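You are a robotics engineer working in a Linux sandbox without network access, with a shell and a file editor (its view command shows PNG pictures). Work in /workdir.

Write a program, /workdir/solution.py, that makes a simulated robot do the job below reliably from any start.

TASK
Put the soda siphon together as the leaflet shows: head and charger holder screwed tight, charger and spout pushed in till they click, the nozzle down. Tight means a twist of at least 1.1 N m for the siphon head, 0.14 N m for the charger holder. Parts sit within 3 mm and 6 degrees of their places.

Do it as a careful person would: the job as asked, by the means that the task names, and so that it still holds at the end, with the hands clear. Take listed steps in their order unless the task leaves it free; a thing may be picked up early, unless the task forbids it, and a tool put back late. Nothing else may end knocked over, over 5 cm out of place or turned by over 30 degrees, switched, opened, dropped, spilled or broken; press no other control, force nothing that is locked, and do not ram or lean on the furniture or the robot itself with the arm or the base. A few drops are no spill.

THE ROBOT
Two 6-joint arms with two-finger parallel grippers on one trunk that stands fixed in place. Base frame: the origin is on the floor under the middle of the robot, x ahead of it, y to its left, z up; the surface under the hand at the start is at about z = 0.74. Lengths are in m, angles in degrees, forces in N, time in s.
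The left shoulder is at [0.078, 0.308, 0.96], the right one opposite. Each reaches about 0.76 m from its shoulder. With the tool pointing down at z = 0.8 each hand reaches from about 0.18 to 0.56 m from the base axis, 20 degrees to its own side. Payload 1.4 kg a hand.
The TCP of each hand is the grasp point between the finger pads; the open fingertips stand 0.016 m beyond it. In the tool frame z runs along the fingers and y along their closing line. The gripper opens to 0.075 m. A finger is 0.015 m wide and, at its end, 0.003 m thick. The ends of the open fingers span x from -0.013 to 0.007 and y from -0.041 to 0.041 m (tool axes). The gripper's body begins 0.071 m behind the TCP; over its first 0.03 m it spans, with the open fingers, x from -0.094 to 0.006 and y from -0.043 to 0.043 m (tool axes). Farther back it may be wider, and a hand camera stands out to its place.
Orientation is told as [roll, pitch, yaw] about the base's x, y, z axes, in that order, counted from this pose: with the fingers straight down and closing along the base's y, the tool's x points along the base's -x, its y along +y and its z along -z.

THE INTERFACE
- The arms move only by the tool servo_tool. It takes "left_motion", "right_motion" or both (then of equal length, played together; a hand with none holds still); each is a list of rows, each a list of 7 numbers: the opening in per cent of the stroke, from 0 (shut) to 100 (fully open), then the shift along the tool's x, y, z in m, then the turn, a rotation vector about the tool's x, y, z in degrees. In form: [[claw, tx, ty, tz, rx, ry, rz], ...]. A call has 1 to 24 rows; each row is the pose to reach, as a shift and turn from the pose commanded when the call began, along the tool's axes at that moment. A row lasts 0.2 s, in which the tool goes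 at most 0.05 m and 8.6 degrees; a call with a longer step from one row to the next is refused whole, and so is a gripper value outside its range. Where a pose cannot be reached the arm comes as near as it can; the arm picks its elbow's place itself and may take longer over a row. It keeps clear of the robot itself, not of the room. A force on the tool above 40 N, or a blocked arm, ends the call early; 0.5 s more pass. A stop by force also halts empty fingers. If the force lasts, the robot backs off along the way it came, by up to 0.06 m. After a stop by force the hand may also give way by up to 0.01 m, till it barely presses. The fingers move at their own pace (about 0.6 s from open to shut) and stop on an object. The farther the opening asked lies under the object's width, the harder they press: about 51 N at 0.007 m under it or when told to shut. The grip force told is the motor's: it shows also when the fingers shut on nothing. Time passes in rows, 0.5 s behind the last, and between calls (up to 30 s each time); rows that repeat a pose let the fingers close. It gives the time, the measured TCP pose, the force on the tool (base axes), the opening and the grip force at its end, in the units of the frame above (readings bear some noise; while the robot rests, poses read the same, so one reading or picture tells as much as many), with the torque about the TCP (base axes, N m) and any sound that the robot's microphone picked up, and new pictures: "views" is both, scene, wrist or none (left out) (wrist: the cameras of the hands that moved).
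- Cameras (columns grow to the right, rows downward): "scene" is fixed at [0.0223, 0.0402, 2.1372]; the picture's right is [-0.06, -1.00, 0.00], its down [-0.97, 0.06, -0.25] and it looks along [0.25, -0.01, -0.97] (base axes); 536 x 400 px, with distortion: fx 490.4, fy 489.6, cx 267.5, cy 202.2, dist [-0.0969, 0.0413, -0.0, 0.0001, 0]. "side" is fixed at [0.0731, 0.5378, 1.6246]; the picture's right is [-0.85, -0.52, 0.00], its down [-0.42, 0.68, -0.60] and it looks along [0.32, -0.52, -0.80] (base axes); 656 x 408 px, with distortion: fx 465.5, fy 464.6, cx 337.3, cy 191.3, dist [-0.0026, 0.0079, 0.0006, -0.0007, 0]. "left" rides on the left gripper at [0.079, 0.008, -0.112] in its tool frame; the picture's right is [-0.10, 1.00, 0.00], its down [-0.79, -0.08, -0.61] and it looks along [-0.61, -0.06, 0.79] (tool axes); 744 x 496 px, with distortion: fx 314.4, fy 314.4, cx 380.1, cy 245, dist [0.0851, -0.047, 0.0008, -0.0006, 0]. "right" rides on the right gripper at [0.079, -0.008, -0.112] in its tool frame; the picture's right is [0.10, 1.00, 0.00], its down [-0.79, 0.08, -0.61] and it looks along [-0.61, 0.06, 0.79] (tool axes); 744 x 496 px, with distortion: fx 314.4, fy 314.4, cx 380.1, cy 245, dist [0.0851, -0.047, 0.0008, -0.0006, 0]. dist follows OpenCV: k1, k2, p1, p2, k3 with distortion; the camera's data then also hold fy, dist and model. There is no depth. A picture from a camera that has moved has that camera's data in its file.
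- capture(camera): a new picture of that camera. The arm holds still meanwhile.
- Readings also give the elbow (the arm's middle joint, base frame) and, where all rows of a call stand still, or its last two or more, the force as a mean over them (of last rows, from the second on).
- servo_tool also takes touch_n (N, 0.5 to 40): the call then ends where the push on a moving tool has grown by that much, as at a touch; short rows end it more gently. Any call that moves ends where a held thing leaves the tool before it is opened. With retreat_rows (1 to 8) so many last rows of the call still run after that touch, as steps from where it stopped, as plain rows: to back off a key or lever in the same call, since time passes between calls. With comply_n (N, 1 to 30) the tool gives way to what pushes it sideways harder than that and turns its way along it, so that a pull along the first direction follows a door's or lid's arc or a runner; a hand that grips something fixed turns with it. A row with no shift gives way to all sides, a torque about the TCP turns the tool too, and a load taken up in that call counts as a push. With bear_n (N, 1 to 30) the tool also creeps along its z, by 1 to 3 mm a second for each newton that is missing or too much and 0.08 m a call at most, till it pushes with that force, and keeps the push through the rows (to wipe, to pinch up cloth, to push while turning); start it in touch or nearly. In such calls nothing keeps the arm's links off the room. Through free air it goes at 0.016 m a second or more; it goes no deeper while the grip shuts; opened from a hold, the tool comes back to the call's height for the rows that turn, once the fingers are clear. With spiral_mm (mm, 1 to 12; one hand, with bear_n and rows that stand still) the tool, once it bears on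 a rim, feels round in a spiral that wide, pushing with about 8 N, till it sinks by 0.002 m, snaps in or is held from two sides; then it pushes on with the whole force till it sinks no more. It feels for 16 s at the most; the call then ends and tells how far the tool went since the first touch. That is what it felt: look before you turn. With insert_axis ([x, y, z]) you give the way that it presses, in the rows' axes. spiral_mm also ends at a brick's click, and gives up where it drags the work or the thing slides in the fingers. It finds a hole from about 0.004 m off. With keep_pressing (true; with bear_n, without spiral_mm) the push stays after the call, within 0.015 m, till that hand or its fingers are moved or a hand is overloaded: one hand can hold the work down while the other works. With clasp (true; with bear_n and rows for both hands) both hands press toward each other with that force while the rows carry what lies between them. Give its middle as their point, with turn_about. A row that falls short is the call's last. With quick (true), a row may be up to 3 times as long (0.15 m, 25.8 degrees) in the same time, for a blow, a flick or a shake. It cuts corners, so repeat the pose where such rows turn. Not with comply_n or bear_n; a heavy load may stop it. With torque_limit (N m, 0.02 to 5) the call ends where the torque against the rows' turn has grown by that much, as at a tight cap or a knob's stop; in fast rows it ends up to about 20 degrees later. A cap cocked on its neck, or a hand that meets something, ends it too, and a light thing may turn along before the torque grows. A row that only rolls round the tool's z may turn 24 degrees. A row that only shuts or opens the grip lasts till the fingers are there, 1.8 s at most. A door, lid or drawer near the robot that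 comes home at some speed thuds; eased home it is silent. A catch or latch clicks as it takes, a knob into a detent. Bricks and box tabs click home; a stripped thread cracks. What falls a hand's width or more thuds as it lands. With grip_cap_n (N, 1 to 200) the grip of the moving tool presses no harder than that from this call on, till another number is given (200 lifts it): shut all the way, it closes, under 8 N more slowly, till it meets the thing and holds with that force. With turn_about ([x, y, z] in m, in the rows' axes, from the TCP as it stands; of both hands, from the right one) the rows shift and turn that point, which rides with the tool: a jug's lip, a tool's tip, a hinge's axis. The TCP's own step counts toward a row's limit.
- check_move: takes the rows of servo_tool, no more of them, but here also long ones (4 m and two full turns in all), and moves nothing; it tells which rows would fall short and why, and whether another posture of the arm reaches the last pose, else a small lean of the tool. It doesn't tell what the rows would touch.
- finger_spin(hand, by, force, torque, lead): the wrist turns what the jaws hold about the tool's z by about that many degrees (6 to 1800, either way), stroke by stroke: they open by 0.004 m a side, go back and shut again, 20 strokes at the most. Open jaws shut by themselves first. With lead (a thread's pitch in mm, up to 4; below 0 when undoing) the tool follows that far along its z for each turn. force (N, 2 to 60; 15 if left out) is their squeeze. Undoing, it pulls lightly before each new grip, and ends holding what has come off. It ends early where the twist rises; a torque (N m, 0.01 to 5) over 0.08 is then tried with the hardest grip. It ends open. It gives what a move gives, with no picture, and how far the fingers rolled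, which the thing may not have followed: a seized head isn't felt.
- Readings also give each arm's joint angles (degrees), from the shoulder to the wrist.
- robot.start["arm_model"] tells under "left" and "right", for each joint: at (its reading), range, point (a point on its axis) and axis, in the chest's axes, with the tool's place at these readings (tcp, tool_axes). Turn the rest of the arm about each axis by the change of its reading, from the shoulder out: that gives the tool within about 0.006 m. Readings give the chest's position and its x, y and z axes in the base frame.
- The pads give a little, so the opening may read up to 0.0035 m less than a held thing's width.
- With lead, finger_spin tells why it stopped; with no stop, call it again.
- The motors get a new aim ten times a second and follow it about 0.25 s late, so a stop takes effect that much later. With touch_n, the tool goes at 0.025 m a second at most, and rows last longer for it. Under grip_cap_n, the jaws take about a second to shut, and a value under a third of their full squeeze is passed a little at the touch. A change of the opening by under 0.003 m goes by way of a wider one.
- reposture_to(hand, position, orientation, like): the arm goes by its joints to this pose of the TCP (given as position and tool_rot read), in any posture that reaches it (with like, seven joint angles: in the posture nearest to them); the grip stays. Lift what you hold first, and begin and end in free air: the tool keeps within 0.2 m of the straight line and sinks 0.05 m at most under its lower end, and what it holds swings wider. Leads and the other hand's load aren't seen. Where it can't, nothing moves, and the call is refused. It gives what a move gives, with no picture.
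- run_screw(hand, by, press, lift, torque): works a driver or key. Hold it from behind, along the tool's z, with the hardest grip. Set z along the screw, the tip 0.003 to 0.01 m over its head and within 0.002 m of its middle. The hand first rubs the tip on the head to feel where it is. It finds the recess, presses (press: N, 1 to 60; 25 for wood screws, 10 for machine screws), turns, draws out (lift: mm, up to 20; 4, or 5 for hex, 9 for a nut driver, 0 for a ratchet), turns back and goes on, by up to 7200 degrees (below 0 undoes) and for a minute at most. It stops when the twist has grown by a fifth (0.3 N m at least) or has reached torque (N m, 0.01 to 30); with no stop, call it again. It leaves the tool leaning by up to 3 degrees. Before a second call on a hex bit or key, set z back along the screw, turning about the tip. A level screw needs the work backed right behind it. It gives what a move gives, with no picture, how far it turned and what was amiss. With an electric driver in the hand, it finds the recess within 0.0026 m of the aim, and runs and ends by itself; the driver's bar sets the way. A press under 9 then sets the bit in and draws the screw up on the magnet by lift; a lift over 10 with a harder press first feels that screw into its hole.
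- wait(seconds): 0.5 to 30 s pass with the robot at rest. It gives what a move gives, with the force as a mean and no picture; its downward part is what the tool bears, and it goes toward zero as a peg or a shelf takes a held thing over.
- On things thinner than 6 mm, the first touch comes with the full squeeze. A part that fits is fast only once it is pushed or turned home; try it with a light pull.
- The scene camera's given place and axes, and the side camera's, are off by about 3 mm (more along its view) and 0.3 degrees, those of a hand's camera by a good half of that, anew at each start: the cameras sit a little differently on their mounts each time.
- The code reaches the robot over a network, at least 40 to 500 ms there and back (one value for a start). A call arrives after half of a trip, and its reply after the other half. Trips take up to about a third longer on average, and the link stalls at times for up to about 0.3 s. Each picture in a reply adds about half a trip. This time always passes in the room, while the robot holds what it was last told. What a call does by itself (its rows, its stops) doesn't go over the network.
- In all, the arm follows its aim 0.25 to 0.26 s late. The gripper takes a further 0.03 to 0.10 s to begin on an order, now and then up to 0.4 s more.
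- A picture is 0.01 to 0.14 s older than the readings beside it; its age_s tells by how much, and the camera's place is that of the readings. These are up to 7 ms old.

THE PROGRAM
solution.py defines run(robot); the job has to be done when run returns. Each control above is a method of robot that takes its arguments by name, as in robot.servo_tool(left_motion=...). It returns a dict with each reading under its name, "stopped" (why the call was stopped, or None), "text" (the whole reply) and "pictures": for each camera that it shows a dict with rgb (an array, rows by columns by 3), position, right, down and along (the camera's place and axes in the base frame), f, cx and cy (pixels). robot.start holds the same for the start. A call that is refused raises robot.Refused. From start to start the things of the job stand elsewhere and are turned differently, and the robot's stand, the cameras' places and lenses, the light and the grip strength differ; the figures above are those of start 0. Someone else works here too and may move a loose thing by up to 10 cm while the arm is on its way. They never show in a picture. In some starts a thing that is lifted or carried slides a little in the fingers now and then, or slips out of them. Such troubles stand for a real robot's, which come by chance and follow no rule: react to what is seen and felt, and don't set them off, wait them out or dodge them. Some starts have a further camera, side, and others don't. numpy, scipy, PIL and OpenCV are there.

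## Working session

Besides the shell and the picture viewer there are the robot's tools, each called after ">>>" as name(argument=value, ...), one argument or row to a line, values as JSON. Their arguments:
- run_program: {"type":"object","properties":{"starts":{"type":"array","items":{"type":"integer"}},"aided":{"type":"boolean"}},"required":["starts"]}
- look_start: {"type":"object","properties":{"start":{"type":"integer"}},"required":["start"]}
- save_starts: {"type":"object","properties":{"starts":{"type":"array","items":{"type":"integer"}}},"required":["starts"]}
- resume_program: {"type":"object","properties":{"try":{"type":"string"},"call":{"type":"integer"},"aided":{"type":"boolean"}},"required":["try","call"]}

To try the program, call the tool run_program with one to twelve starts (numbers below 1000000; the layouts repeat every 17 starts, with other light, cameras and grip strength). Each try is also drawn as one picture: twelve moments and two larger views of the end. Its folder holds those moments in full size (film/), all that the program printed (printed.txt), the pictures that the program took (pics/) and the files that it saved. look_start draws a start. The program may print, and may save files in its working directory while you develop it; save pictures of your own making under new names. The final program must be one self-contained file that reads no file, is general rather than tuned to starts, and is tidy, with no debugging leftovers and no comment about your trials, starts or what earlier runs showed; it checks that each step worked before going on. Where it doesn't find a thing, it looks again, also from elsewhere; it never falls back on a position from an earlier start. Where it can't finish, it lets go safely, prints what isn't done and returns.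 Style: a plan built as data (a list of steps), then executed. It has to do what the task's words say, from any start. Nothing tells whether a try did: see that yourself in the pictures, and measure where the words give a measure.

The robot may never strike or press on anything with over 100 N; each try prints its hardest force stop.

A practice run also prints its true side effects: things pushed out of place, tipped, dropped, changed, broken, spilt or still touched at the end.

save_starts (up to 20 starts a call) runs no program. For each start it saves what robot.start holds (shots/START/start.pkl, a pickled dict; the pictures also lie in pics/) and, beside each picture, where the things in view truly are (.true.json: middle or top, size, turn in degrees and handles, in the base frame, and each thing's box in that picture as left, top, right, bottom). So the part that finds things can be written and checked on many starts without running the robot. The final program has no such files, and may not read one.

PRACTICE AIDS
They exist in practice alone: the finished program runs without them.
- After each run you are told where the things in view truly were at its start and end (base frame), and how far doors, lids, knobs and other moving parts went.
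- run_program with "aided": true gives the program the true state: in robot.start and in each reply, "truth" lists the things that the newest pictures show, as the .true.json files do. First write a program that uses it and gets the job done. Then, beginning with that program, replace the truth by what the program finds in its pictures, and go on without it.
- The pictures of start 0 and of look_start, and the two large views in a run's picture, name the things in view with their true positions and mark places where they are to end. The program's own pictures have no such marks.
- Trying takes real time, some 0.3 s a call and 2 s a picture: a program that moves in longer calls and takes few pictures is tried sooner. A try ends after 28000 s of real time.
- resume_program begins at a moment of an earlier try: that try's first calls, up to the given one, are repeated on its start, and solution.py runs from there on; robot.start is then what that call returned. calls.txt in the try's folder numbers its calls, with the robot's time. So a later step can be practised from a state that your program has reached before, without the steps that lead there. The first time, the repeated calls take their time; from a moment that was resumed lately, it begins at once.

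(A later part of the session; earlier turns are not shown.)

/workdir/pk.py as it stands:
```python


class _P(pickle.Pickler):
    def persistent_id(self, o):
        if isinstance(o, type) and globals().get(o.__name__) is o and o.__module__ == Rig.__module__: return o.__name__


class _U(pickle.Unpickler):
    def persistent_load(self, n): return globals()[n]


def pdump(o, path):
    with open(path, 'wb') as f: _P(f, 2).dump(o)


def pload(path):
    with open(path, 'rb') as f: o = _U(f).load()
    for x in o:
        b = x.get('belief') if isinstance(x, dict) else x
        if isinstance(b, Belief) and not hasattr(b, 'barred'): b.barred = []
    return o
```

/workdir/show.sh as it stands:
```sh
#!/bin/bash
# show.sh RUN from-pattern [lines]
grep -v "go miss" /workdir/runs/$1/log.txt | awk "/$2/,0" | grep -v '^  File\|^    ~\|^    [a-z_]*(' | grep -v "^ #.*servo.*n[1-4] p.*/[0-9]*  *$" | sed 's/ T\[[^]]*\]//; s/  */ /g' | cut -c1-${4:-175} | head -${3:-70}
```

```bash
cd /workdir; cat src/b_shapes.py src/f_find.py; cat drop.py; cat dev.py | head -120
```

```text
SURFACES = ("none", "hand", "black", "black top", "red", "chrome", "white", "white top", "blue",
            "orange", "gold", "gold top", "wood", "hole", "paper")


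def rod(a, b, radius, surface):
    length = norm(np.subtract(b, a))
    return Lathe([(0, 0, ""), (radius, 0, surface), (radius, length, surface), (0, length, surface)],
                 a, np.subtract(b, a))


SHAPES = {
    "foot": Shape(Lathe([(0, 0, ""), (44.9, 0, "black"), (44.9, 4.8, "black"), (35.5, 21.8, "black"),
                         (32.5, 21.8, "black top"), (32.5, 5, "black"), (0, 5, "black top")])),
    "bottle": Shape(Lathe([(0, 0, ""), (26.5, 0, "red"), (29.8, 4, "red"), (29.8, 117, "red"), (28.4, 121.4, "red"),
                           (17.6, 142.7, "red"), (17.6, 165, "chrome"), (14.3, 165, "red"), (14.3, 140, "chrome"),
                           (0, 140, "chrome")])),
    "sleeve": Shape(Lathe([(9.2, 0, ""), (12, 0, "white"), (13.6, 4, "white"), (13.6, 50, "white"), (17.6, 50, "white"),
                           (17.6, 56, "white"), (10.7, 56, "white top"), (9.2, 54, "white top"), (9.2, 0, "white")])),
    "tube": Shape(Lathe([(0, 0, ""), (4, 0, "blue"), (4, 138.5, "blue"), (9, 144.3, "blue"), (9, 150, "blue"),
                         (14.8, 150, "blue"), (14.8, 155, "blue"), (5.3, 155, "blue"), (5.3, 169, "blue"),
                         (4, 171, "blue"), (2.8, 171, "blue"), (0, 171, "hole")])),
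    "gasket": Shape(Lathe([(6.2, 0, ""), (16, 0, "orange"), (16, 6.5, "orange"), (6.2, 6.5, "orange"),
                           (6.2, 0, "orange")])),
    "head": Shape(Lathe([(0, 0, ""), (24, 0, "chrome"), (24, 3, "chrome"), (24.8, 3, "black"), (24.8, 19.8, "black"),
                         (24, 19.8, "black"), (24.5, 22.7, "chrome"), (18, 32, "chrome"),
                         (18, 51, "chrome"), (12, 57.2, "chrome"), (0, 57.2, "chrome")]),
                  Lathe([(0, 10, ""), (9.3, 10, "chrome"), (9.3, 32.3, "chrome"), (5, 32.3, "chrome"), (5, 20, "hole"),
                         (0, 20, "hole")], (0, 0, 45), -Y),
                  Lathe([(0, 27, ""), (13.1, 27, "chrome"), (13.1, 42.2, "chrome"), (10.1, 42.2, "chrome"), (10.1, 53, "gold"),
                         (8.8, 54.4, "gold top"), (6, 54.4, "gold top"), (6, 44, "gold"), (0, 44, "gold")], (52, 0, 0)),
                  rod((0, 3, 58), (0, 23, 63.8), 4.1, "black"), rod((0, 23, 63.8), (0, 41, 49), 4.1, "black"),
                  rod((0, 40.4, 51), (0, 47, 21), 4.1, "black"),
                  blanks=[Hull(box((12, 40), (-5, 5), (31, 41)), "chrome")]),
    "spout": Shape(Lathe([(0, -28, ""), (8.1, -28, "black"), (8.1, 0, "black"), (4.6, 0, "black"), (4.6, 10.2, "black"),
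                          (3.7, 12, "black"), (0, 12, "black")], axis=X),
                   Lathe([(0, -26.5, ""), (2.7, -25.5, "black"), (4, -5, "black"), (7.3, -5, "black"), (7.3, 5, "black"),
                          (5.1, 7, "black"), (0, 7, "black")], (-35.7, 0, 0))),
    "charger": Shape(Lathe([(0, 0, ""), (4, 0, "gold"), (4, 8.7, "gold"), (8.9, 21, "gold"), (8.9, 57, "gold"),
                            (6.9, 62.5, "gold"), (0, 65.5, "gold")])),
    "holder": Shape(Lathe([(0, 0, ""), (14.2, 0, "black"), (14.2, 34.5, "black"), (15.1, 37, "black"),
                           (15.1, 61.5, "black"), (10.9, 72, "black"), (0, 73, "black")])),
    "block": Shape(Hull(box((-75, 75), (-35, 35), (0, 40)), "wood")),
    "leaflet": Shape(blanks=[Hull(box((0, 170), (-212, 212), (0,)) + box((165,), (-212, 212), (255,)), "paper")]),
}

FINGER = ([(5.5, 0, 16), (-6, 0, 16), (5.5, 2.3, 16), (-6, 2.3, 16), (-11, 0, 8), (5, 0, -8), (5, 8.3, -8),
           (-22, 0, -8), (-22, 4, -8)],
          [(5, 0, -8), (5, 8.3, -8), (-22, 0, -8), (-22, 4, -8), (5, 24.5, -50), (5, 3, -50), (-58, 0, -50),
           (-58, 10, -50)],
          box((5, -94), (2, 25.5), (-50, -68)))


def hand_shape(side, width):
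    """The gripper in its tool frame at this opening."""
    half, flip = width / 2 / MM, 1 if side == "right" else -1
    fingers = [[Hull([(x, sign * (half + y), z) for x, y, z in corners], "hand") for corners in FINGER]
               for sign in (-1, 1)]
    slide = Hull(box((4, -40), (-flip * (half + 25), flip * (36 - half)), (-59, -70)), "hand")
    body = Hull(box((2, -94), (-45, 43), (-69, -101)), "hand")
    wrist = Lathe([(0, -170, ""), (31, -170, "hand"), (31, -90, "hand"), (0, -90, "hand")], (-44, 0, 0))
    return Shape(*fingers[0][:2], *fingers[1][:2], blanks=(fingers[0][2], fingers[1][2], slide, body, wrist))



# ---------------------------------------------------------------- finding the things

BENCH = ((0.13, 0.64), (-0.58, 0.48))
IN_BLOCK = pose(R=turn(Z, [0, 180])) @ pose(np.array([50.2, 18, 47]) * MM, turn(Z, 90))
# name: its colour, the middle of that colour in the thing (mm), half its width (mm), turns to try (degrees)
MARKS = {
    "bottle": ("red", (0, 0, 70), 30, [0]),
    "gasket": ("orange", (0, 0, 4), 14, [0]),
    "foot": ("black", (0, 0, 10), 40, [0]),
    "block": ("wood", (0, 0, 28), 45, range(0, 180, 20)),
    "tube": ("blue", (0, 0, 148), 11, range(0, 360, 15)),
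    "sleeve": ("white top", (0, 0, 56), 17, [0]),
    "holder": ("black", (0, 0, 40), 16, [0]),
    "charger": ("gold", (0, 0, 38), 10, [0]),
    "head": ("gold", (52, 0, 50), 9, range(0, 360, 20)),
    "spout": ("black", (-18, 0, 0), 10, range(0, 360, 20)),
}
FALLEN_MARKS = {"sleeve": ("white top", (0, 0, 28), 17, [0]), "head": ("black", (0, 0, 11), 16, [0])}
ENOUGH = {"bottle": 0.4, "gasket": 0.4, "foot": 0.35, "block": 0.35, "tube": 0.3, "sleeve": 0.35, "holder": 0.4,
          "charger": 0.35, "head": 0.3, "spout": 0.3, "left": 0.3, "right": 0.3}
MOVED = (spread((12, 12, 0.1), (0.1, 0.1, 12)), spread((2, 2, 5), (5, 5, 15)), spread((5, 1, 5), (4, 10, 4)))


@dataclasses.dataclass(frozen=True)
class Rest:
    """A way to rest on the table or the block: the thing's height in mm, its turn from upright in degrees,
    by how many mm and degrees these may be off, and the cost of putting it down so."""
    height: float = 0.0
    lean: tuple = (0, 0, 0)
    mm: float = 0.1
    degrees: float = 0.1
    fallen: bool = False
    cost: float = 0.0

    def pose(self):
        return pose(self.height * MM * Z, rot_exp(np.radians(self.lean)))


def fallen(height, *lean):
    return Rest(height, lean, 0.7, 1, True, 3)


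RESTS = {name: [Rest()] for name in MARKS} | {
    "bottle": [Rest(), fallen(29.8, 0, 90, 0)],
    "sleeve": [Rest(), fallen(13.2, 0, 85, 0), fallen(56, 0, 180, 0)],
    "tube": [Rest(4, (0, 86, 0), 0.7, 0.5), Rest(8, (0, 21, 0), 5, 6)],
    "head": [Rest(), fallen(23, 72, 25, 0), fallen(28, -27, -99, 0)] + [Rest(height, lean, 1, 2, True) for height, *lean in (
        (60.2, 151, 65, 0), (28, 27, -99, 0), (47.4, -86, 53, 0), (18.6, -41, 32, 0), (64.2, -117, 71, 0),
        (13, 9, 33, 0), (13, -9, 33, 0), (16.6, 32, 32, 0), (47.5, 34, -129, 0))],
    "holder": [Rest(), fallen(15.1, 0, 90, 0)],
    "charger": [Rest(cost=8), fallen(8.9, 0, 90, 0)],
    "spout": [fallen(8.1, 78, 0, 0), fallen(8.1, -78, 0, 0)] + [Rest(48.1, (roll, 0, 0), 1, 4, True) for roll in (78, -78)],
}


def patches_of(view, camera, scene, colour, height, size, count):
    """Places at this height over the table where the picture shows an unexplained patch of a colour."""
    cell = 3 * MM
    grid = np.stack(np.meshgrid(*(np.arange(*span, cell) for span in BENCH), [height]), -1)[:, :, 0]
    seen = apply(inverse(camera), grid)
    uv = view.lens.pixels(seen)
    level = sample(view.colour(colour), uv) * view.lens.inside(uv)
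    lit = level > 0.1
    depth, surface, _ = cast(scene, unit(seen[lit]))
    level[lit] *= (depth > norm(seen[lit]) - 15 * MM) & (np.array(PALETTE)[surface] != colour)
    scale = size * MM / cell
    level = cv2.morphologyEx(level, cv2.MORPH_CLOSE, np.ones((2 * int(min(scale, 5)) + 1,) * 2))
    blob = cv2.GaussianBlur(level, (0, 0), 0.6 * scale) - 0.9 * cv2.GaussianBlur(level, (0, 0), 1.8 * scale)
    peaks = (blob >= cv2.dilate(blob, np.ones((2 * int(scale) + 1,) * 2))) & (blob > 0.1)
    return grid[peaks][np.argsort(-blob[peaks])[:count]]


class Eyes:
    """Keeps the belief in step with the hand cameras' pictures."""

    def __init__(self, belief, widths, grey):
        self.belief, self.widths, self.grey = belief, widths, grey
        self.mishaps, self.misses = False, collections.Counter()

    def view(self, side, picture):
        return View(side, picture, self.grey[side])

    def learn_grey(self, side, shots):
        """The table's colour in this camera: the middle of the brighter half of the table's middle."""
        grid = np.stack(np.meshgrid(np.linspace(0.2, 0.46, 40), np.linspace(-0.3, 0.2, 60), [TABLE]), -1).reshape(-1, 3)
        colours = []
        for camera, picture in shots:
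            lens = Lens(picture)
            uv = lens.pixels(apply(inverse(camera), grid))
            u, v = uv[lens.inside(uv) & (uv[:, 1] < 200)].astype(int).T
            colours.append(picture["rgb"][v, u])
        colours = np.vstack(colours).astype(float) + 1
        shade = colours / colours.mean(1, keepdims=True)
        self.grey[side] = np.median(shade, 0) * np.percentile(colours.mean(1), 60)

    def match(self, view, name, belief=None):
        belief = belief or self.belief
        scene = scenery(belief, self.widths, view.camera)
        shape, _ = scene.pop(name)
        prior, J = belief.relative(name, view.camera)
        glare = 1.0 if name == "tube" and belief.parent[name] in SIDES else 0.0
        match = Match(view, shape, prior, J @ belief.P @ J.T, list(scene.values()), glare)
        match.name, match.J = name, J
        return match

    def end_on(self, match):
        """The hand that holds the long tube sees little of how it swings between the fingers."""
        return match.name == "tube" and self.belief.parent["tube"] == match.view.side

    def accept(self, match):
        self.belief.update(match.J, *match.evidence(8 * self.end_on(match)))

    def track(self, view, name, widely=False):
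        """Refines a known thing. True if it is seen, False if it should show but does not, else None.
        It may also be sought widely, in case it has moved on the table, in the fingers or on its base."""
        belief, parent = self.belief, self.belief.parent[name]
        match, enough = self.match(view, name), ENOUGH[name] * (0.85 if parent is None else 0.6)
        if not match.find() or match.outline.share < 0.25:
            return None
        plain = match.outline.share > 0.6 and match.blur() < 20
        match.polish()
        support = match.support * (norm(match.z) < 5.5 and match.outline.share > 0.2)
        if support < (0.6 - 0.3 * self.end_on(match) if widely else enough * (plain and parent is None and name in SHAPES)):
            trial = belief.copy()
            pivot = origin(inverse(belief.local[name])) if parent in SIDES else SHAPES[name].centre
            trial.loosen(name, MOVED[bool(parent) + (parent in SIDES)], pivot)
            wide = self.match(view, name, trial)
            if wide.find() and wide.draw():
                wide.scan(6)
                wide.polish()
            if wide.support > max(enough + 0.08, support + 0.1) and wide.outline.share > 0.3 and norm(wide.z) < 4.5:
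                belief.P, match, support = trial.P, wide, wide.support
        self.note(view, match)
        if support > enough:
            self.accept(match)
            return True
        return False if plain and support < 0.55 * enough else None

    def note(self, view, match):
        pass

    def guesses(self, view, name, belief):
        """For each likely place of a thing: how many pixels it may be off, and the ways that it may rest there."""
        if name == "spout" and "block" in belief.local:
            for hole in IN_BLOCK:
                yield 6, [(hole, spread((1.5, 1.5, 1), (3, 2, 6)), "block")]
        camera, scene = belief.pose(view.camera), list(scenery(belief, self.widths, view.camera).values())
        for rest in (rest for rest in RESTS[name] if self.mishaps or not rest.fallen):
            colour, mark, size, turns = (FALLEN_MARKS if rest.fallen and name in FALLEN_MARKS else MARKS)[name]
            yaws = range(0, 360, 15) if rest.fallen and rest.lean[1] < 180 else turns
            poses = pose(TABLE * Z, turn(Z, yaws)) @ rest.pose()
            marks = apply(poses, np.array(mark) * MM)
            cov = spread((60, 60, rest.mm), (rest.degrees, rest.degrees, np.ptp(yaws) / len(yaws)))
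            slack = (0.5 + rest.fallen) * size + 3
            for place in patches_of(view, camera, scene, colour, marks[0, 2], size, 3):
                yield (int(4 + slack * MM * view.lens.f[0] / norm(place - origin(camera))),
                       [(T, cov, None) for T in shifted(poses, place - marks)])

    def candidates(self, view, name):
        """The best fit for each likely place of a thing, best first."""
        belief, found = self.belief.copy(), []
        belief.forget(name)
        for reach, ways in list(self.guesses(view, name, belief)):
            trials = []
            for way in ways:
                belief.put(name, *way)
                match = self.match(view, name, belief)
                match.start = way
                if match.draw() and match.outline.share > 0.45:
                    match.scan(reach, bends=len(ways) == 1)
                    trials.append(match)
            trials = sorted(trials, key=lambda m: -m.support)[:3]
            for match in trials:
                if match.draw():
                    match.scan(5)
                match.polish()
            trials = [m for m in trials if m.support > 0 and m.outline.share > 0.45]
            found += sorted(trials, key=lambda m: -m.support)[:1]
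        return sorted(found, key=lambda m: -m.merit())

    def adopt(self, match):
        self.belief.put(match.name, *match.start)
        self.accept(match)
        if self.belief.parent[match.name] == "block":
            self.belief.attach(match.name, None)

    def track_all(self, view, sought=()):
        """Refines the known things, the surest to be told first; returns what was told of each."""
        seen = {name: self.track(view, name, name in sought) for name in MARKS if name in self.belief.local}
        for name, verdict in seen.items():
            self.misses[name] = 0 if verdict else self.misses[name] + (verdict is False)
        return seen

    def track_fingers(self, view):
        """The fingers show where the camera sits on its hand."""
        return self.track(view, view.side)


class Shot:
    """A picture with the postures that it was taken in."""

    def __init__(self, eyes, side, picture):
        self.side, self.picture = side, picture
        self.q, self.heading = dict(eyes.belief.q), dict(eyes.belief.heading)

    def recall(self, eyes):
        for side in SIDES:
            eyes.belief.moved(side, self.q[side])
        eyes.belief.heading = dict(self.heading)
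        return self.picture and eyes.view(self.side, self.picture)


def find_leaflet(eyes, shots):
    """Tries all places of the leaning sheet for a border that is white inside and not outside."""
    share, zero = np.linspace(0.02, 0.98, 30), np.zeros(30)
    border = [(np.c_[zero + out, (share - 0.5) * 420], 1) for out in (5, 295)]
    border += [(np.c_[share * 300, zero + y], 1) for y in (-205, 205)]
    border += [(np.c_[zero + out, (share - 0.5) * 420], -1) for out in (-8, 308)]
    border += [(np.c_[share * 300, zero + y], -1) for y in (-218, 218)]
    up, across = np.vstack([b[0] for b in border]).T
    points, signs = np.c_[up * 0.543, across, up * 0.84] * MM, np.repeat([b[1] for b in border], 30)
    x, y, yaw = (a.ravel() for a in np.meshgrid(np.arange(0.46, 0.66, 0.007), np.arange(-0.22, 0.22, 0.008), [-3, 0, 3]))
    poses, score = pose(np.c_[x, y, 0 * x + TABLE], turn(Z, yaw)), 0
    for shot in shots:
        view = shot.recall(eyes)
        uv = view.lens.pixels(apply(inverse(eyes.belief.pose(view.camera)) @ poses, points))
        white = cv2.GaussianBlur(view.colour("paper"), (0, 0), 1.5)
        score = score + (sample(white, uv) * view.lens.inside(uv)) @ signs
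    eyes.belief.put("leaflet", poses[score.argmax()], spread(0, 0))


def inside_table(belief, points):
    """How far points are from the table's edges; the leaflet stands at the middle of its back."""
    x, y = np.moveaxis(points - origin(belief.pose("leaflet")), -1, 0)[:2]
    return np.minimum(np.minimum(x + 0.355, -x), 0.38 - np.abs(y))


def possible(belief, match):
    """Whether a fit puts a thing on the table and not into another. Parts may stand in the block's holes."""
    T, shape = belief.pose(match.view.camera) @ match.pose(), SHAPES[match.name]
    gaps = [SHAPES[other].gap(belief.pose(other), apply(T, shape.filling[:, :3]), shape.filling[:, 3], 0.02).min()
            for other in belief.things() if "block" not in (other, match.name)]
    return inside_table(belief, apply(T, shape.centre) - 0.05 * X) > -0.06 and min(gaps, default=0) > -0.012


def find_in_shots(eyes, shots, name):
    """Adopts the place of a thing that most of the pictures agree on."""
    best, now = None, Shot(eyes, None, None)
    for shot in shots:
        matches = eyes.candidates(shot.recall(eyes), name)
        for match in [m for m in matches if m.merit() > ENOUGH[name] and possible(eyes.belief, m)][:1]:
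            trial = Eyes(eyes.belief.copy(), eyes.widths, eyes.grey)
            trial.adopt(match)
            votes = [trial.track(other.recall(trial), name) for other in shots if other is not shot]
            merit = match.merit() - ENOUGH[name] + 0.1 * votes.count(True) - 0.15 * votes.count(False)
            if merit > (best[0] if best else 0):
                best = merit, trial.belief, match.merit()
        if best and best[0] > 0.4 and best[2] > 0.7:
            break
    if best:
        vars(eyes.belief).update(vars(best[1]))
    now.recall(eyes)
    return bool(best)


def read_survey(eyes, shots):
    """Finds the things, and the arms' errors with them, from pictures of the whole table."""
    belief, now = eyes.belief, Shot(eyes, None, None)
    for side in SIDES:
        eyes.learn_grey(side, [(belief.arm_at(side, s.q[side])[0] @ MOUNTS[side], s.picture)
                               for s in shots if s.side == side])
    for shot in shots:
        view = shot.recall(eyes)
        eyes.track_fingers(view)
        eyes.track_all(view)
        for name in ("bottle", "gasket", "foot", "block"):
            if name not in belief.local:
                for match in eyes.candidates(view, name)[:1]:
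                    if match.support > ENOUGH[name] + 0.15 and match.outline.share > 0.7:
                        eyes.adopt(match)
    belief.P = belief.first_doubt.copy()
    for name in belief.things():
        belief.loosen(name, spread((8, 8, 0.1), (0.1, 0.1, 3)))
    for side in SIDES:
        for name in (side + " offset", side + " base"):
            belief.P[belief.slot[name], belief.slot[name]] *= 0.25
    for shot in shots:
        view = shot.recall(eyes)
        eyes.track_fingers(view)
        eyes.track_all(view)
    find_leaflet(eyes, shots)
    for name in ("bottle", "gasket", "foot", "block", "spout", "tube", "head", "charger", "holder", "sleeve"):
        if name not in belief.local:
            find_in_shots(eyes, shots, name)
    now.recall(eyes)
    eyes.mishaps = True
    eyes.misses.clear()

# ---- experiment: parts are let fall on the way
DROPS = {}
def _play(self, commands, **options):
    if 'drops' not in DEV:
        rng = np.random.default_rng(int(abs(self.robot.start['left_position'][0] + self.robot.start['right_position'][1]) * 1e5) + int(self.robot.start['pictures']['left']['rgb'].sum() % 1000) + DROP_SEED)
        DEV['drops'] = True
        DROPS.update({n: int(rng.integers(3, 11)) for n in DROP_NAMES if rng.random() < DROP_SHARE.get(n, 0.3)})
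        L('DROPS', DROPS)
    for side in commands:
        name = self.belief.load(side)
        if name in DROPS and len(commands[side]) >= 5 and len(commands) == 1:
            DROPS[name] -= len(commands[side])
            if DROPS[name] < 0:
                rows = commands[side][:len(commands[side]) + DROPS.pop(name) + 1]
                _play0(self, {side: rows})
                L('!! DROP', name, origin(self.belief.pose(name)) * 1000)
                self.claw[side] = min(100, (self.widths[side] + 0.01) / STROKE * 100)
                _play0(self, {side: np.array([rows[-1]] * 5)})
                self.claw[side] = 0
                _play0(self, {side: np.array([rows[-1]] * 5)})
                return False
    return _play0(self, commands, **options)
_play0, Rig.play = Rig.play, _play
DROP_NAMES = ['bottle', 'sleeve', 'tube', 'gasket', 'head', 'spout', 'charger', 'holder']
DROP_SHARE, DROP_SEED = dict(spout=0.7, charger=0.8, holder=0.8, head=0.45, gasket=0.1), 1


# ================================================================ development wrapper
import os, pickle, time, traceback
np.set_printoptions(precision=1, suppress=True, linewidth=200)
cv2.setNumThreads(1)
TRUE = {'siphon foot': 'foot', 'siphon bottle': 'bottle', 'neck sleeve': 'sleeve', 'riser tube': 'tube', 'head gasket': 'gasket',
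        'siphon head': 'head', 'siphon spout': 'spout', 'soda charger': 'charger', 'charger holder': 'holder', 'drying block': 'block'}
DEV = dict(calls=0, truth={}, notes=[], rig=None, log=None, keep=True)


def L(*a):
    if DEV['log'] is None: DEV['log'] = open('log.txt', 'a')
    print(*a, file=DEV['log'], flush=True)


def _call(self, name, **kw):
    reply = _call0(self, name, **kw)
    DEV['calls'] += 1
    for t in reply.get('truth') or []:
        if t['name'] in TRUE: DEV['truth'][TRUE[t['name']]] = t
    if name != 'capture':
        with open('calls.pkl', 'ab') as f: pickle.dump((DEV['calls'], name, kw, {k: v for k, v in reply.items() if k != 'pictures'}, dict(self.belief.q)), f)
        sides = [s for s in SIDES if s + '_motion' in kw or kw.get('hand') == s] or SIDES
        opts = {k: v for k, v in kw.items() if not k.endswith('_motion')}
        extra = [l for l in reply['text'].split('\n') if not l.startswith(('clock', 'left_', 'right_', 'chest', 'left joints', 'right joints'))]
        L(f" #{DEV['calls']} {reply['clock']:.0f}s {name[:5]}", *[f"{s[0]} n{len(kw.get(s + '_motion', []))} p{origin(self.belief.pose(s)) * 1000} F{np.array(reply.get(s + '_mean force', reply[s + '_force']))} T{np.round(reply[s + '_ft_torque'], 2).tolist()} w{self.widths[s] * 1000:.1f}/{reply[s + '_grip_force']:.0f}" for s in sides],
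          opts or '', reply['stopped'] or '', ' '.join(extra)[:400])
    return reply


_call0, Rig.call = Rig.call, _call


def _go(self, side, goal, *a, **kw):
    reply = _go0(self, side, goal, *a, **kw)
    t = twist_to(goal, self.belief.pose(side))
    L(f"   go miss {t[:3] * 1000} {np.degrees(norm(t[3:])):.1f}deg")
    return reply


_go0, Rig.go = Rig.go, _go


def _trim(self, side, goal, mm, point=(0, 0, 0), *a, **kw):
    c = DEV['calls']
    r = _trim0(self, side, goal, mm, point, *a, **kw)
    off, angle = self.miss(side, goal, point)
    L(f"   trim {r} in {DEV['calls'] - c} miss {off} {angle:.1f}deg")
    return r


_trim0, Rig.trim = Rig.trim, _trim


def _note(self, view, m):
    DEV['notes'].append((m.name, m.support, norm(m.z), m.outline.uv.copy() if len(m.outline.points) else None))


Eyes.note = _note


def _look(rig, side, *sought):
    DEV['notes'].clear()
    pic0 = rig.picture
    keep = []
    rig.picture = lambda s: keep.append(pic0(s)) or keep[-1]
    before = rig.belief.copy()
    try: result = _look0(rig, side, *sought)
    finally: del rig.picture
    seen = DEV['seen']
    im = cv2.resize(keep[0]['rgb'][..., ::-1], None, fx=2, fy=2)
    for n, s, z, uv in DEV['notes']:
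        if uv is not None:
            for u in uv: cv2.circle(im, tuple(np.round(2 * u + .5).astype(int).tolist()), 1, (0, 255, 0) if seen.get(n, True) else (0, 0, 255), -1)
    cv2.imwrite(f"v{DEV['calls']:03d}.jpg", im, [cv2.IMWRITE_JPEG_QUALITY, 70])
    if DEV.get('keep'): pdump((before, dict(rig.widths), rig.eyes.grey, side, {k: v for k, v in keep[0].items() if k != 'rgb'}, cv2.imencode('.jpg', keep[0]['rgb'], [cv2.IMWRITE_JPEG_QUALITY, 97])[1]), f"v{DEV['calls']:03d}.pkl")
    L(f" #{DEV['calls']} LOOK {side[0]} {','.join(f'{n}={result[n]}' for n in sought)}", ' '.join(f"{n[:4]}{'+' if seen.get(n, True) else '?' if seen[n] is None else '!'}{s:.2f}/{z:.0f}" for n, s, z, _ in DEV['notes']))
    b = rig.belief
    for n in b.things():
        if b.parent[n] in SIDES and PARTS.get(n):
            base = PARTS[n].base
            line = f"     {n} in hand {origin(b.local[n]) * 1000} ax {b.local[n][:3, 2] * 57.3}"
            if base in b.local:
                T = inverse(b.pose(base) @ PARTS[n].seat) @ b.pose(n)
                line += f" to seat {origin(T) * 1000} {degrees_between(T[:3, 2], Z):.1f}deg sd {np.sqrt(np.diag(b.doubt(n, base))) * 1000}"
                if n in DEV['truth'] and base in DEV['truth']:
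                    e = (true_centre(b, n) - true_centre(b, base) - DEV['truth'][n]['centre'] + DEV['truth'][base]['centre']) * 1000
                    line += f" ERR {e} tilt {degrees_between(b.pose(n)[:3, 2], Z):.0f}/{DEV['truth'][n]['tilt']}"
            L(line)
    return result


def _track_all(self, *a, **kw):
    DEV['seen'] = _track_all0(self, *a, **kw)
    return DEV['seen']


_track_all0, Eyes.track_all = Eyes.track_all, _track_all


def _wind(rig, name, thread, degrees):
    r = _wind0(rig, name, thread, degrees)
    t = DEV['truth'].get(name)
    L(f"   WIND {name} plan {degrees:.0f} went {r[0]:.0f} twist {r[1]:.2f} friction {rig.drives[WORKER].trail[5, 1] * 10:.2f} short {off_seat(rig.belief, name)[0]:.1f}", (t['yaw'], t['foot_top_z'][0], t['tilt']) if t else '')
    return r


_wind0, wind = wind, _wind


def _push(rig, side, name, goal):
    c = DEV['calls']
    try: return _push0(rig, side, name, goal)
    finally:
        b = rig.belief; T = inverse(b.pose(PARTS[name].base) @ PARTS[name].seat) @ b.pose(name)
        L(f"   PUSH {name} calls {DEV['calls'] - c} miss {rig.miss(side, goal, origin(b.local[name]))[0]} to seat {origin(T) * 1000}")


_push0, push = push, _push
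```

```bash
cd /workdir; ./show.sh 033_start66 "DROP spout" 70 230; sed -n 120,220p dev.py
```

```text
!! DROP spout [ 300.6 -226.7 836.1]
 #425 902s servo r n5 p[ 282.5 -225.9 848.5] F[ 1. 0.8 -3.1] w25.3/0 
 #426 904s servo r n5 p[ 282.7 -225.9 848.5] F[-0.2 0.3 -2.9] w0.0/44 
!! TROUBLE after call 426: the spout has slipped out of the fingers < fit take go follow play feel_grips
 foot on None [312.4 -35.5 739.8] tilt 0.5 yaw 50 true [0.323, -0.031, 0.751] z[0.74, 0.762] tilt 0 yaw -144.0
 bottle on foot [-0.1 -0.7 5.7] tilt 0.4 yaw 55 true [0.323, -0.032, 0.828] z[0.745, 0.91] tilt 0 yaw -6.0
 sleeve on bottle [ 0.2 -0.2 115.7] tilt 0.4 yaw -20 true [0.323, -0.032, 0.888] z[0.86, 0.916] tilt 0 yaw -156.0
 tube on sleeve [ 1.2 -0.4 -94. ] tilt 0.3 yaw -123 true [0.323, -0.032, 0.851] z[0.766, 0.937] tilt 0 yaw 60.0
 gasket on tube [ 1.2 0. 155. ] tilt 0.2 yaw -123 true [0.324, -0.033, 0.924] z[0.921, 0.928] tilt 0 yaw -163.0
 head on bottle [ -0.2 0.5 153.9] tilt 0.5 yaw -29 true [0.347, -0.03, 0.933] z[0.898, 0.967] tilt 0 yaw -28.0
 #428 908s servo l n12 p[324. -2.7 926.9] F[-6.6 -0.8 2. ] w69.2/0 
 #429 LOOK l left+0.50/1 bott+0.63/1 foot+0.72/0 head+0.48/1
 #431 913s servo r n12 p[ 286. -225.3 972.7] F[ 0.2 1. -3. ] w0.0/44 
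 #432 919s servo l n24 p[254.5 354.5 990.3] F[ 3.6 -0.7 1.4] w75.0/0 
 #434 925s servo r n22 p[ 302.5 -279.5 950.7] F[-0.2 1. 1.6] w75.2/0 
 #436 931s servo r n23 p[ 156.4 -201.9 955.4] F[3. 1. 1.4] w75.2/0 
 #438 940s servo r n9 p[ 287.7 -173.8 879. ] F[ 0.9 -0.7 2.7] w75.2/0 
 #439 LOOK r spout=True righ+0.52/0 bott+0.38/1 foot+0.66/1 bloc+0.78/4 head+0.36/1 spou+0.48/1
 #440 944s servo r n13 p[ 257.4 -350.1 1001.2] F[-3.8 1.5 -3.1] w75.2/0 
 #441 949s servo l n24 p[331.4 4.7 920.1] F[-5.6 0.5 1.5] w69.9/0 
 #442 LOOK l bottle=True left+0.59/1 bott+0.61/1 foot+0.71/1 head+0.46/2 spou+0.48/1
 #443 953s servo l n11 p[317.1 -29.4 912.5] F[ 6. -0.1 -2.8] w69.9/0 
 #444 LOOK l bottle=True left+0.58/1 bott+0.48/1 foot+0.64/1 char+0.53/0 head+0.46/2 spou+0.48/0
 #445 956s servo l n6 p[311.2 -38.6 909.8] F[ 6.2 -0. -3.2] w69.9/0 
 trim True in 0 miss [ 0. -0.6 -0.4] 0.9deg
 #447 LOOK l left+0.47/0 bott+0.31/1 head+0.43/1 spou+0.48/2
 #449 962s servo l n12 p[323.1 -6.6 927.7] F[-6.9 -0.7 2.2] w69.3/0 
 #450 LOOK l left+0.58/1 bott+0.61/1 foot+0.74/0 head+0.47/1 spou+0.48/1
 TAKE spout right cost 3.4 grip (-19, 0, 0) tilt 78 up -0.0
 #451 971s servo l n24 p[250.4 361.2 993.4] F[4.8 0.1 3. ] w69.3/0 
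 #453 975s servo r n14 p[ 414.8 -168.3 813.7] F[-5.8 -2.8 0. ] w36.0/0 
 #454 LOOK r spout=True righ+0.59/1 bott+0.45/2 foot+0.71/1 bloc+0.39/1 hold+0.81/0 spou+0.37/0
 #455 978s servo r n6 p[ 416.9 -169.2 771.5] F[0.1 0.7 2.5] w36.0/0 
 #456 LOOK r spout=True righ+0.58/1 foot+0.72/1 bloc+0.40/1 spou+0.32/1
 trim False in 3 miss [-2.4 -1. 0.7] 0.7deg
 #462 988s servo r n6 p[ 414.8 -171.6 797.1] F[-0.6 0.8 -3. ] w15.8/58 
 #463 LOOK r spout=True righ+0.49/1 foot+0.68/2 bloc+0.41/1 spou+0.41/1
 spout in hand [17.7 -0.1 11.2] ax [ 0.5 56. -12.1] to seat [ -55.3 -155.8 -157.5] 78.1deg sd [0.9 1.4 1.3] ERR [ 8.4 -6.3 -12.7] tilt 78/90
 #464 994s servo r n24 p[ 383. -178.8 796.9] F[ 5.9 2. -2.4] w15.8/57 
 #465 LOOK r spout=True righ+0.52/1 bloc+0.62/5 char+0.59/1 spou+0.42/0
 spout in hand [17.6 0. 11.3] ax [ 0.6 56. -12.3] to seat [ -49.7 -113.7 -157.5] 77.5deg sd [1.1 1.3 1.4] ERR [ -9.1 -5.4 -12.2] tilt 78/90
 #466 997s servo r n6 p[ 381.2 -177. 766. ] F[-0.1 0.8 2. ] w15.8/58 
 #469 1001s servo r n6 p[ 377.2 -183.5 797.7] F[-0.3 0.8 -3.1] w28.5/0 
 #470 LOOK r spout=True righ+0.59/1 bloc+0.63/2 char+0.58/1 spou+0.43/1
 TAKE spout right cost 14.1 grip (-19, 0, 0) tilt 78 up -0.1
 #471 1009s servo r n24 p[ 361.4 -215.9 836.1] F[ 1.4 -0.7 -2.9] w36.7/0 
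 #472 1011s servo r n9 p[ 384.6 -195.5 849.6] F[-0.3 -1. -3.7] w36.7/0 
 #474 LOOK r spout=True righ+0.57/1 foot+0.54/1 bloc+0.68/2 hold+0.83/0 char+0.58/1 spou+0.41/1
 #475 1016s servo r n6 p[ 380.7 -185.2 769.6] F[ 0.7 -1. 2.2] w36.7/0 
 #476 LOOK r spout=True righ+0.58/1 bloc+0.67/2 spou+0.29/1
 trim False in 3 miss [ 0.3 -0.7 2.7] 0.2deg
 #482 1025s servo r n6 p[ 376.2 -179. 801.5] F[ 0.2 0.2 -3.4] w15.6/58 
 #483 LOOK r spout=True righ+0.41/2 bloc+0.66/1 spou+0.27/1
 spout in hand [-17.6 0.4 18. ] ax [ -2.6 -55.8 -12.6] to seat [ -51. -106.5 -154.6] 76.4deg sd [1.4 1.4 1.1] ERR [-10.3 -4. -14.6] tilt 77/91
 #484 1031s servo r n24 p[ 255.1 -350.4 1005.6] F[ 1. 0.7 -1.9] w15.6/58 
 #485 1037s servo l n24 p[332.8 5.8 925.8] F[-5.8 0.6 1.5] w69.3/0 
 #486 LOOK l bottle=True left+0.60/1 bott+0.60/1 foot+0.69/1 head+0.54/1
 spout in hand [-17.6 0.4 18. ] ax [ -2.6 -55.8 -12.6] to seat [-260.2 -117.1 47.6] 76.0deg sd [2.5 1.6 1.8] ERR [ -0.1 8.1 -14.5] tilt 76/83
 #487 1040s servo l n11 p[318.3 -28.9 910.6] F[ 6.4 0.4 -3.1] w69.3/0 
 #488 LOOK l bottle=True left+0.59/1 bott+0.47/1 foot+0.66/1 char+0.50/1 head+0.47/1
 spout in hand [-17.6 0.4 18. ] ax [ -2.6 -55.8 -12.6] to seat [-259.9 -117.5 47.6] 76.0deg sd [1.9 1.4 1.7] ERR [ -1.2 8.3 -14.6] tilt 76/83
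 #489 1043s servo l n7 p[309.4 -37.2 911.3] F[ 4.9 0. -3.1] w69.3/0 
 trim True in 1 miss [-1. -0.3 1.3] 0.7deg
 #492 LOOK l left+0.50/1 bott+0.33/0 char+0.63/0 head+0.42/2
 spout in hand [-17.6 0.4 18. ] ax [ -2.6 -55.8 -12.6] to seat [-260.3 -120.7 45.6] 76.4deg sd [2.3 1.5 2.2] ERR [ -1.2 8.2 -14.4] tilt 76/83
 #493 1052s servo r n23 p[ 246.6 -125.8 981.6] F[-0.7 1.6 1. ] w15.6/58 
 #495 LOOK r spout=True righ+0.36/1 bott+0.46/1 foot+0.58/2 bloc+0.85/1 hold+0.78/1 spou+0.30/1
 spout in hand [-17.2 0.3 18. ] ax [ -1.8 -55.8 -12.8] to seat [-56.4 -0.6 -4.2] 1.2deg sd [3.3 1.4 0.9] ERR [ 9.2 -5.4 -12.6] tilt 1/89
 #496 1058s servo r n10 p[263.9 -92.4 944. ] F[ 0.6 -5.2 0.9] w15.6/58 
 #497 LOOK l spout=True,bottle=None left+0.53/1 char+0.69/0 head+0.41/1 spou+0.22/2
_push0, push = push, _push


def _take(rig, name, c):
    L(f"   TAKE {name} {c.side} cost {c.cost:.1f} grip {c.grip.at} tilt {degrees_between(c.grasp[:3, 2], -Z):.0f} up {c.grasp[2, 0]:.1f}")
    return _take0(rig, name, c)


_take0, take = take, _take
_look0, look = look, _look


def true_centre(b, n):
    return apply(b.pose(n), np.array({'head': (19.5e-3, 12.8e-3, .034), 'spout': (-.0155, 0, -.0095)}.get(n, SHAPES[n].centre)))


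def dump(rig):
    b = rig.belief
    for n in b.things():
        if n == 'leaflet': continue
        t = DEV['truth'].get(n)
        if b.parent[n] or n == 'foot':
            L(f"    {n} on {b.parent[n]} {origin(b.local[n]) * 1000} tilt {degrees_between(b.local[n][:3, 2], Z):.1f} yaw {np.degrees(np.arctan2(*b.pose(n)[1::-1, 0])):.0f}",
              f"true {t['centre']} z{t['foot_top_z']} tilt {t['tilt']} yaw {t['yaw']}" if t else '')


def save(rig, tag, i):
    state = {k: v for k, v in vars(rig).items() if k not in ('robot', 'reply')}
    pdump((state, DEV['calls'], DEV['truth'], i), f'state{tag}.pkl')


def restore(robot, path):
    state, DEV['calls'], DEV['truth'], i = pload(path)
    rig = Rig.__new__(Rig)
    vars(rig).update(state, robot=robot, reply=robot.start)
    known = [BODY, COLLAR] + [g for p in PARTS.values() for g in p.grips] + [t.grip for t in THREADS.values()]
    rig.grips = {s: min(known, key=lambda k: (k != g, k.at != g.at)) for s, g in rig.grips.items()}
    return rig, i


def attempt(rig, action, arguments):
    for k in range(TRIES):
        rig.belief.leeway = min(k, 5) * MM
        try:
            if k == TRIES // 2:
                tidy_up(rig)
                stand_clear(rig)
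            tidy_up(rig, arguments)
            action(rig, *arguments)
            return True
        except Exception as trouble:
            if not isinstance(trouble, Trouble): L('!! CRASH', traceback.format_exc()); print('CRASH', repr(trouble))
            where = traceback.extract_tb(trouble.__traceback__)
            L(f"!! TROUBLE after call {DEV['calls']}: {trouble} <", ' '.join(f.name for f in where[1:] if f.name[0] != '_'))
            dump(rig)
            save(rig, f"{DEV['step']}_{DEV['calls']}", DEV['step'])
            print(f"#{DEV['calls']} {trouble}")
    return False


def run(robot):
    t0 = time.time()
    rig, first = restore(robot, RESUME) if RESUME else (Rig(robot), 0)
    for i, (_, action, *arguments) in list(enumerate(PLAN))[first:]:
        L(f"== step {i} {action.__name__} {arguments} after call {DEV['calls']} real {time.time() - t0:.0f}s cpu {time.process_time():.0f}")
        DEV['step'] = i
        save(rig, i, i)
        try: ok = attempt(rig, action, arguments)
        except Exception as e:
            L(traceback.format_exc()); print('CRASH', i, action.__name__, arguments, repr(e)); dump(rig); return
        dump(rig)
        if not ok:
            L('== FAILED'); print('FAILED', i, action.__name__, arguments); return
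    L(f"== end after call {DEV['calls']} real {time.time() - t0:.0f}s"); save(rig, len(PLAN), len(PLAN))
```

```bash
cd /workdir; cat lib.py | head -40; ls runs/033_start66 | head -30; python3 - <<'E'
import cv2, numpy as np
ims=[cv2.imread(f'runs/033_start66/v{n}.jpg') for n in (439,454,456,463,476,483)]
ims=[cv2.resize(i,None,fx=.5,fy=.5,interpolation=cv2.INTER_AREA) for i in ims]
cv2.imwrite('v.png',np.vstack([np.hstack(ims[i:i+2]) for i in (0,2,4)]))
E
```

```text
import os; os.environ['OMP_NUM_THREADS']='1'; os.environ['OPENBLAS_NUM_THREADS']='1'
import glob,pickle,time
for _f in sorted(glob.glob('/workdir/src/[a-y]_*.py')): exec(compile(open(_f).read(),_f,'exec'))
from dv import *
exec(open('/workdir/pk.py').read())
np.set_printoptions(precision=2,suppress=True,linewidth=200)
cv2.setNumThreads(1)
NAMES={'siphon foot':'foot','siphon bottle':'bottle','neck sleeve':'sleeve','riser tube':'tube','head gasket':'gasket','siphon head':'head','siphon spout':'spout','soda charger':'charger','charger holder':'holder','drying block':'block','leaflet':'leaflet'}
def state(d,i):
    s,_,tr,_=pload(f'/workdir/runs/{d}/state{i}.pkl'); rig=Rig.__new__(Rig); vars(rig).update(s); rig.belief.leeway=getattr(rig.belief,'leeway',0); return rig
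fmt=lambda a:' '.join('  .' if not np.isfinite(x) else f'{x:3.0f}' for x in a)
import json
def captures(d):
    """call number -> (side, picture, q)"""
    ns=[int(l.split()[0]) for l in open(f'/workdir/runs/{d}/calls.txt') if 'capture' in l]
    fs=[f for f in sorted(glob.glob(f'/workdir/runs/{d}/pics/*.png'),key=lambda f:int(os.path.basename(f).split('_')[0])) if not os.path.basename(f).startswith('000')]
    C=calls(d); return ns,fs,C
def shot(rig,f,C,n):
    side=f.split('_')[-1][:-4]; p=json.load(open(f[:-4]+'.json')); p['rgb']=cv2.imread(f)[...,::-1].copy(); s=Shot(rig.eyes,side,p); s.q=[c for c in C if c[0]<n][-1][4]; return s
calls.pkl
calls.txt
film
film.png
log.txt
pics
printed.txt
solution.py
state0.pkl
state1.pkl
state10.pkl
state10_530.pkl
state11.pkl
state11_603.pkl
state12.pkl
state13.pkl
state14.pkl
state2.pkl
state3.pkl
state4.pkl
state5.pkl
state6.pkl
state6_202.pkl
state6_212.pkl
state7.pkl
state8.pkl
state9.pkl
state9_426.pkl
v022.jpg
v022.pkl
```

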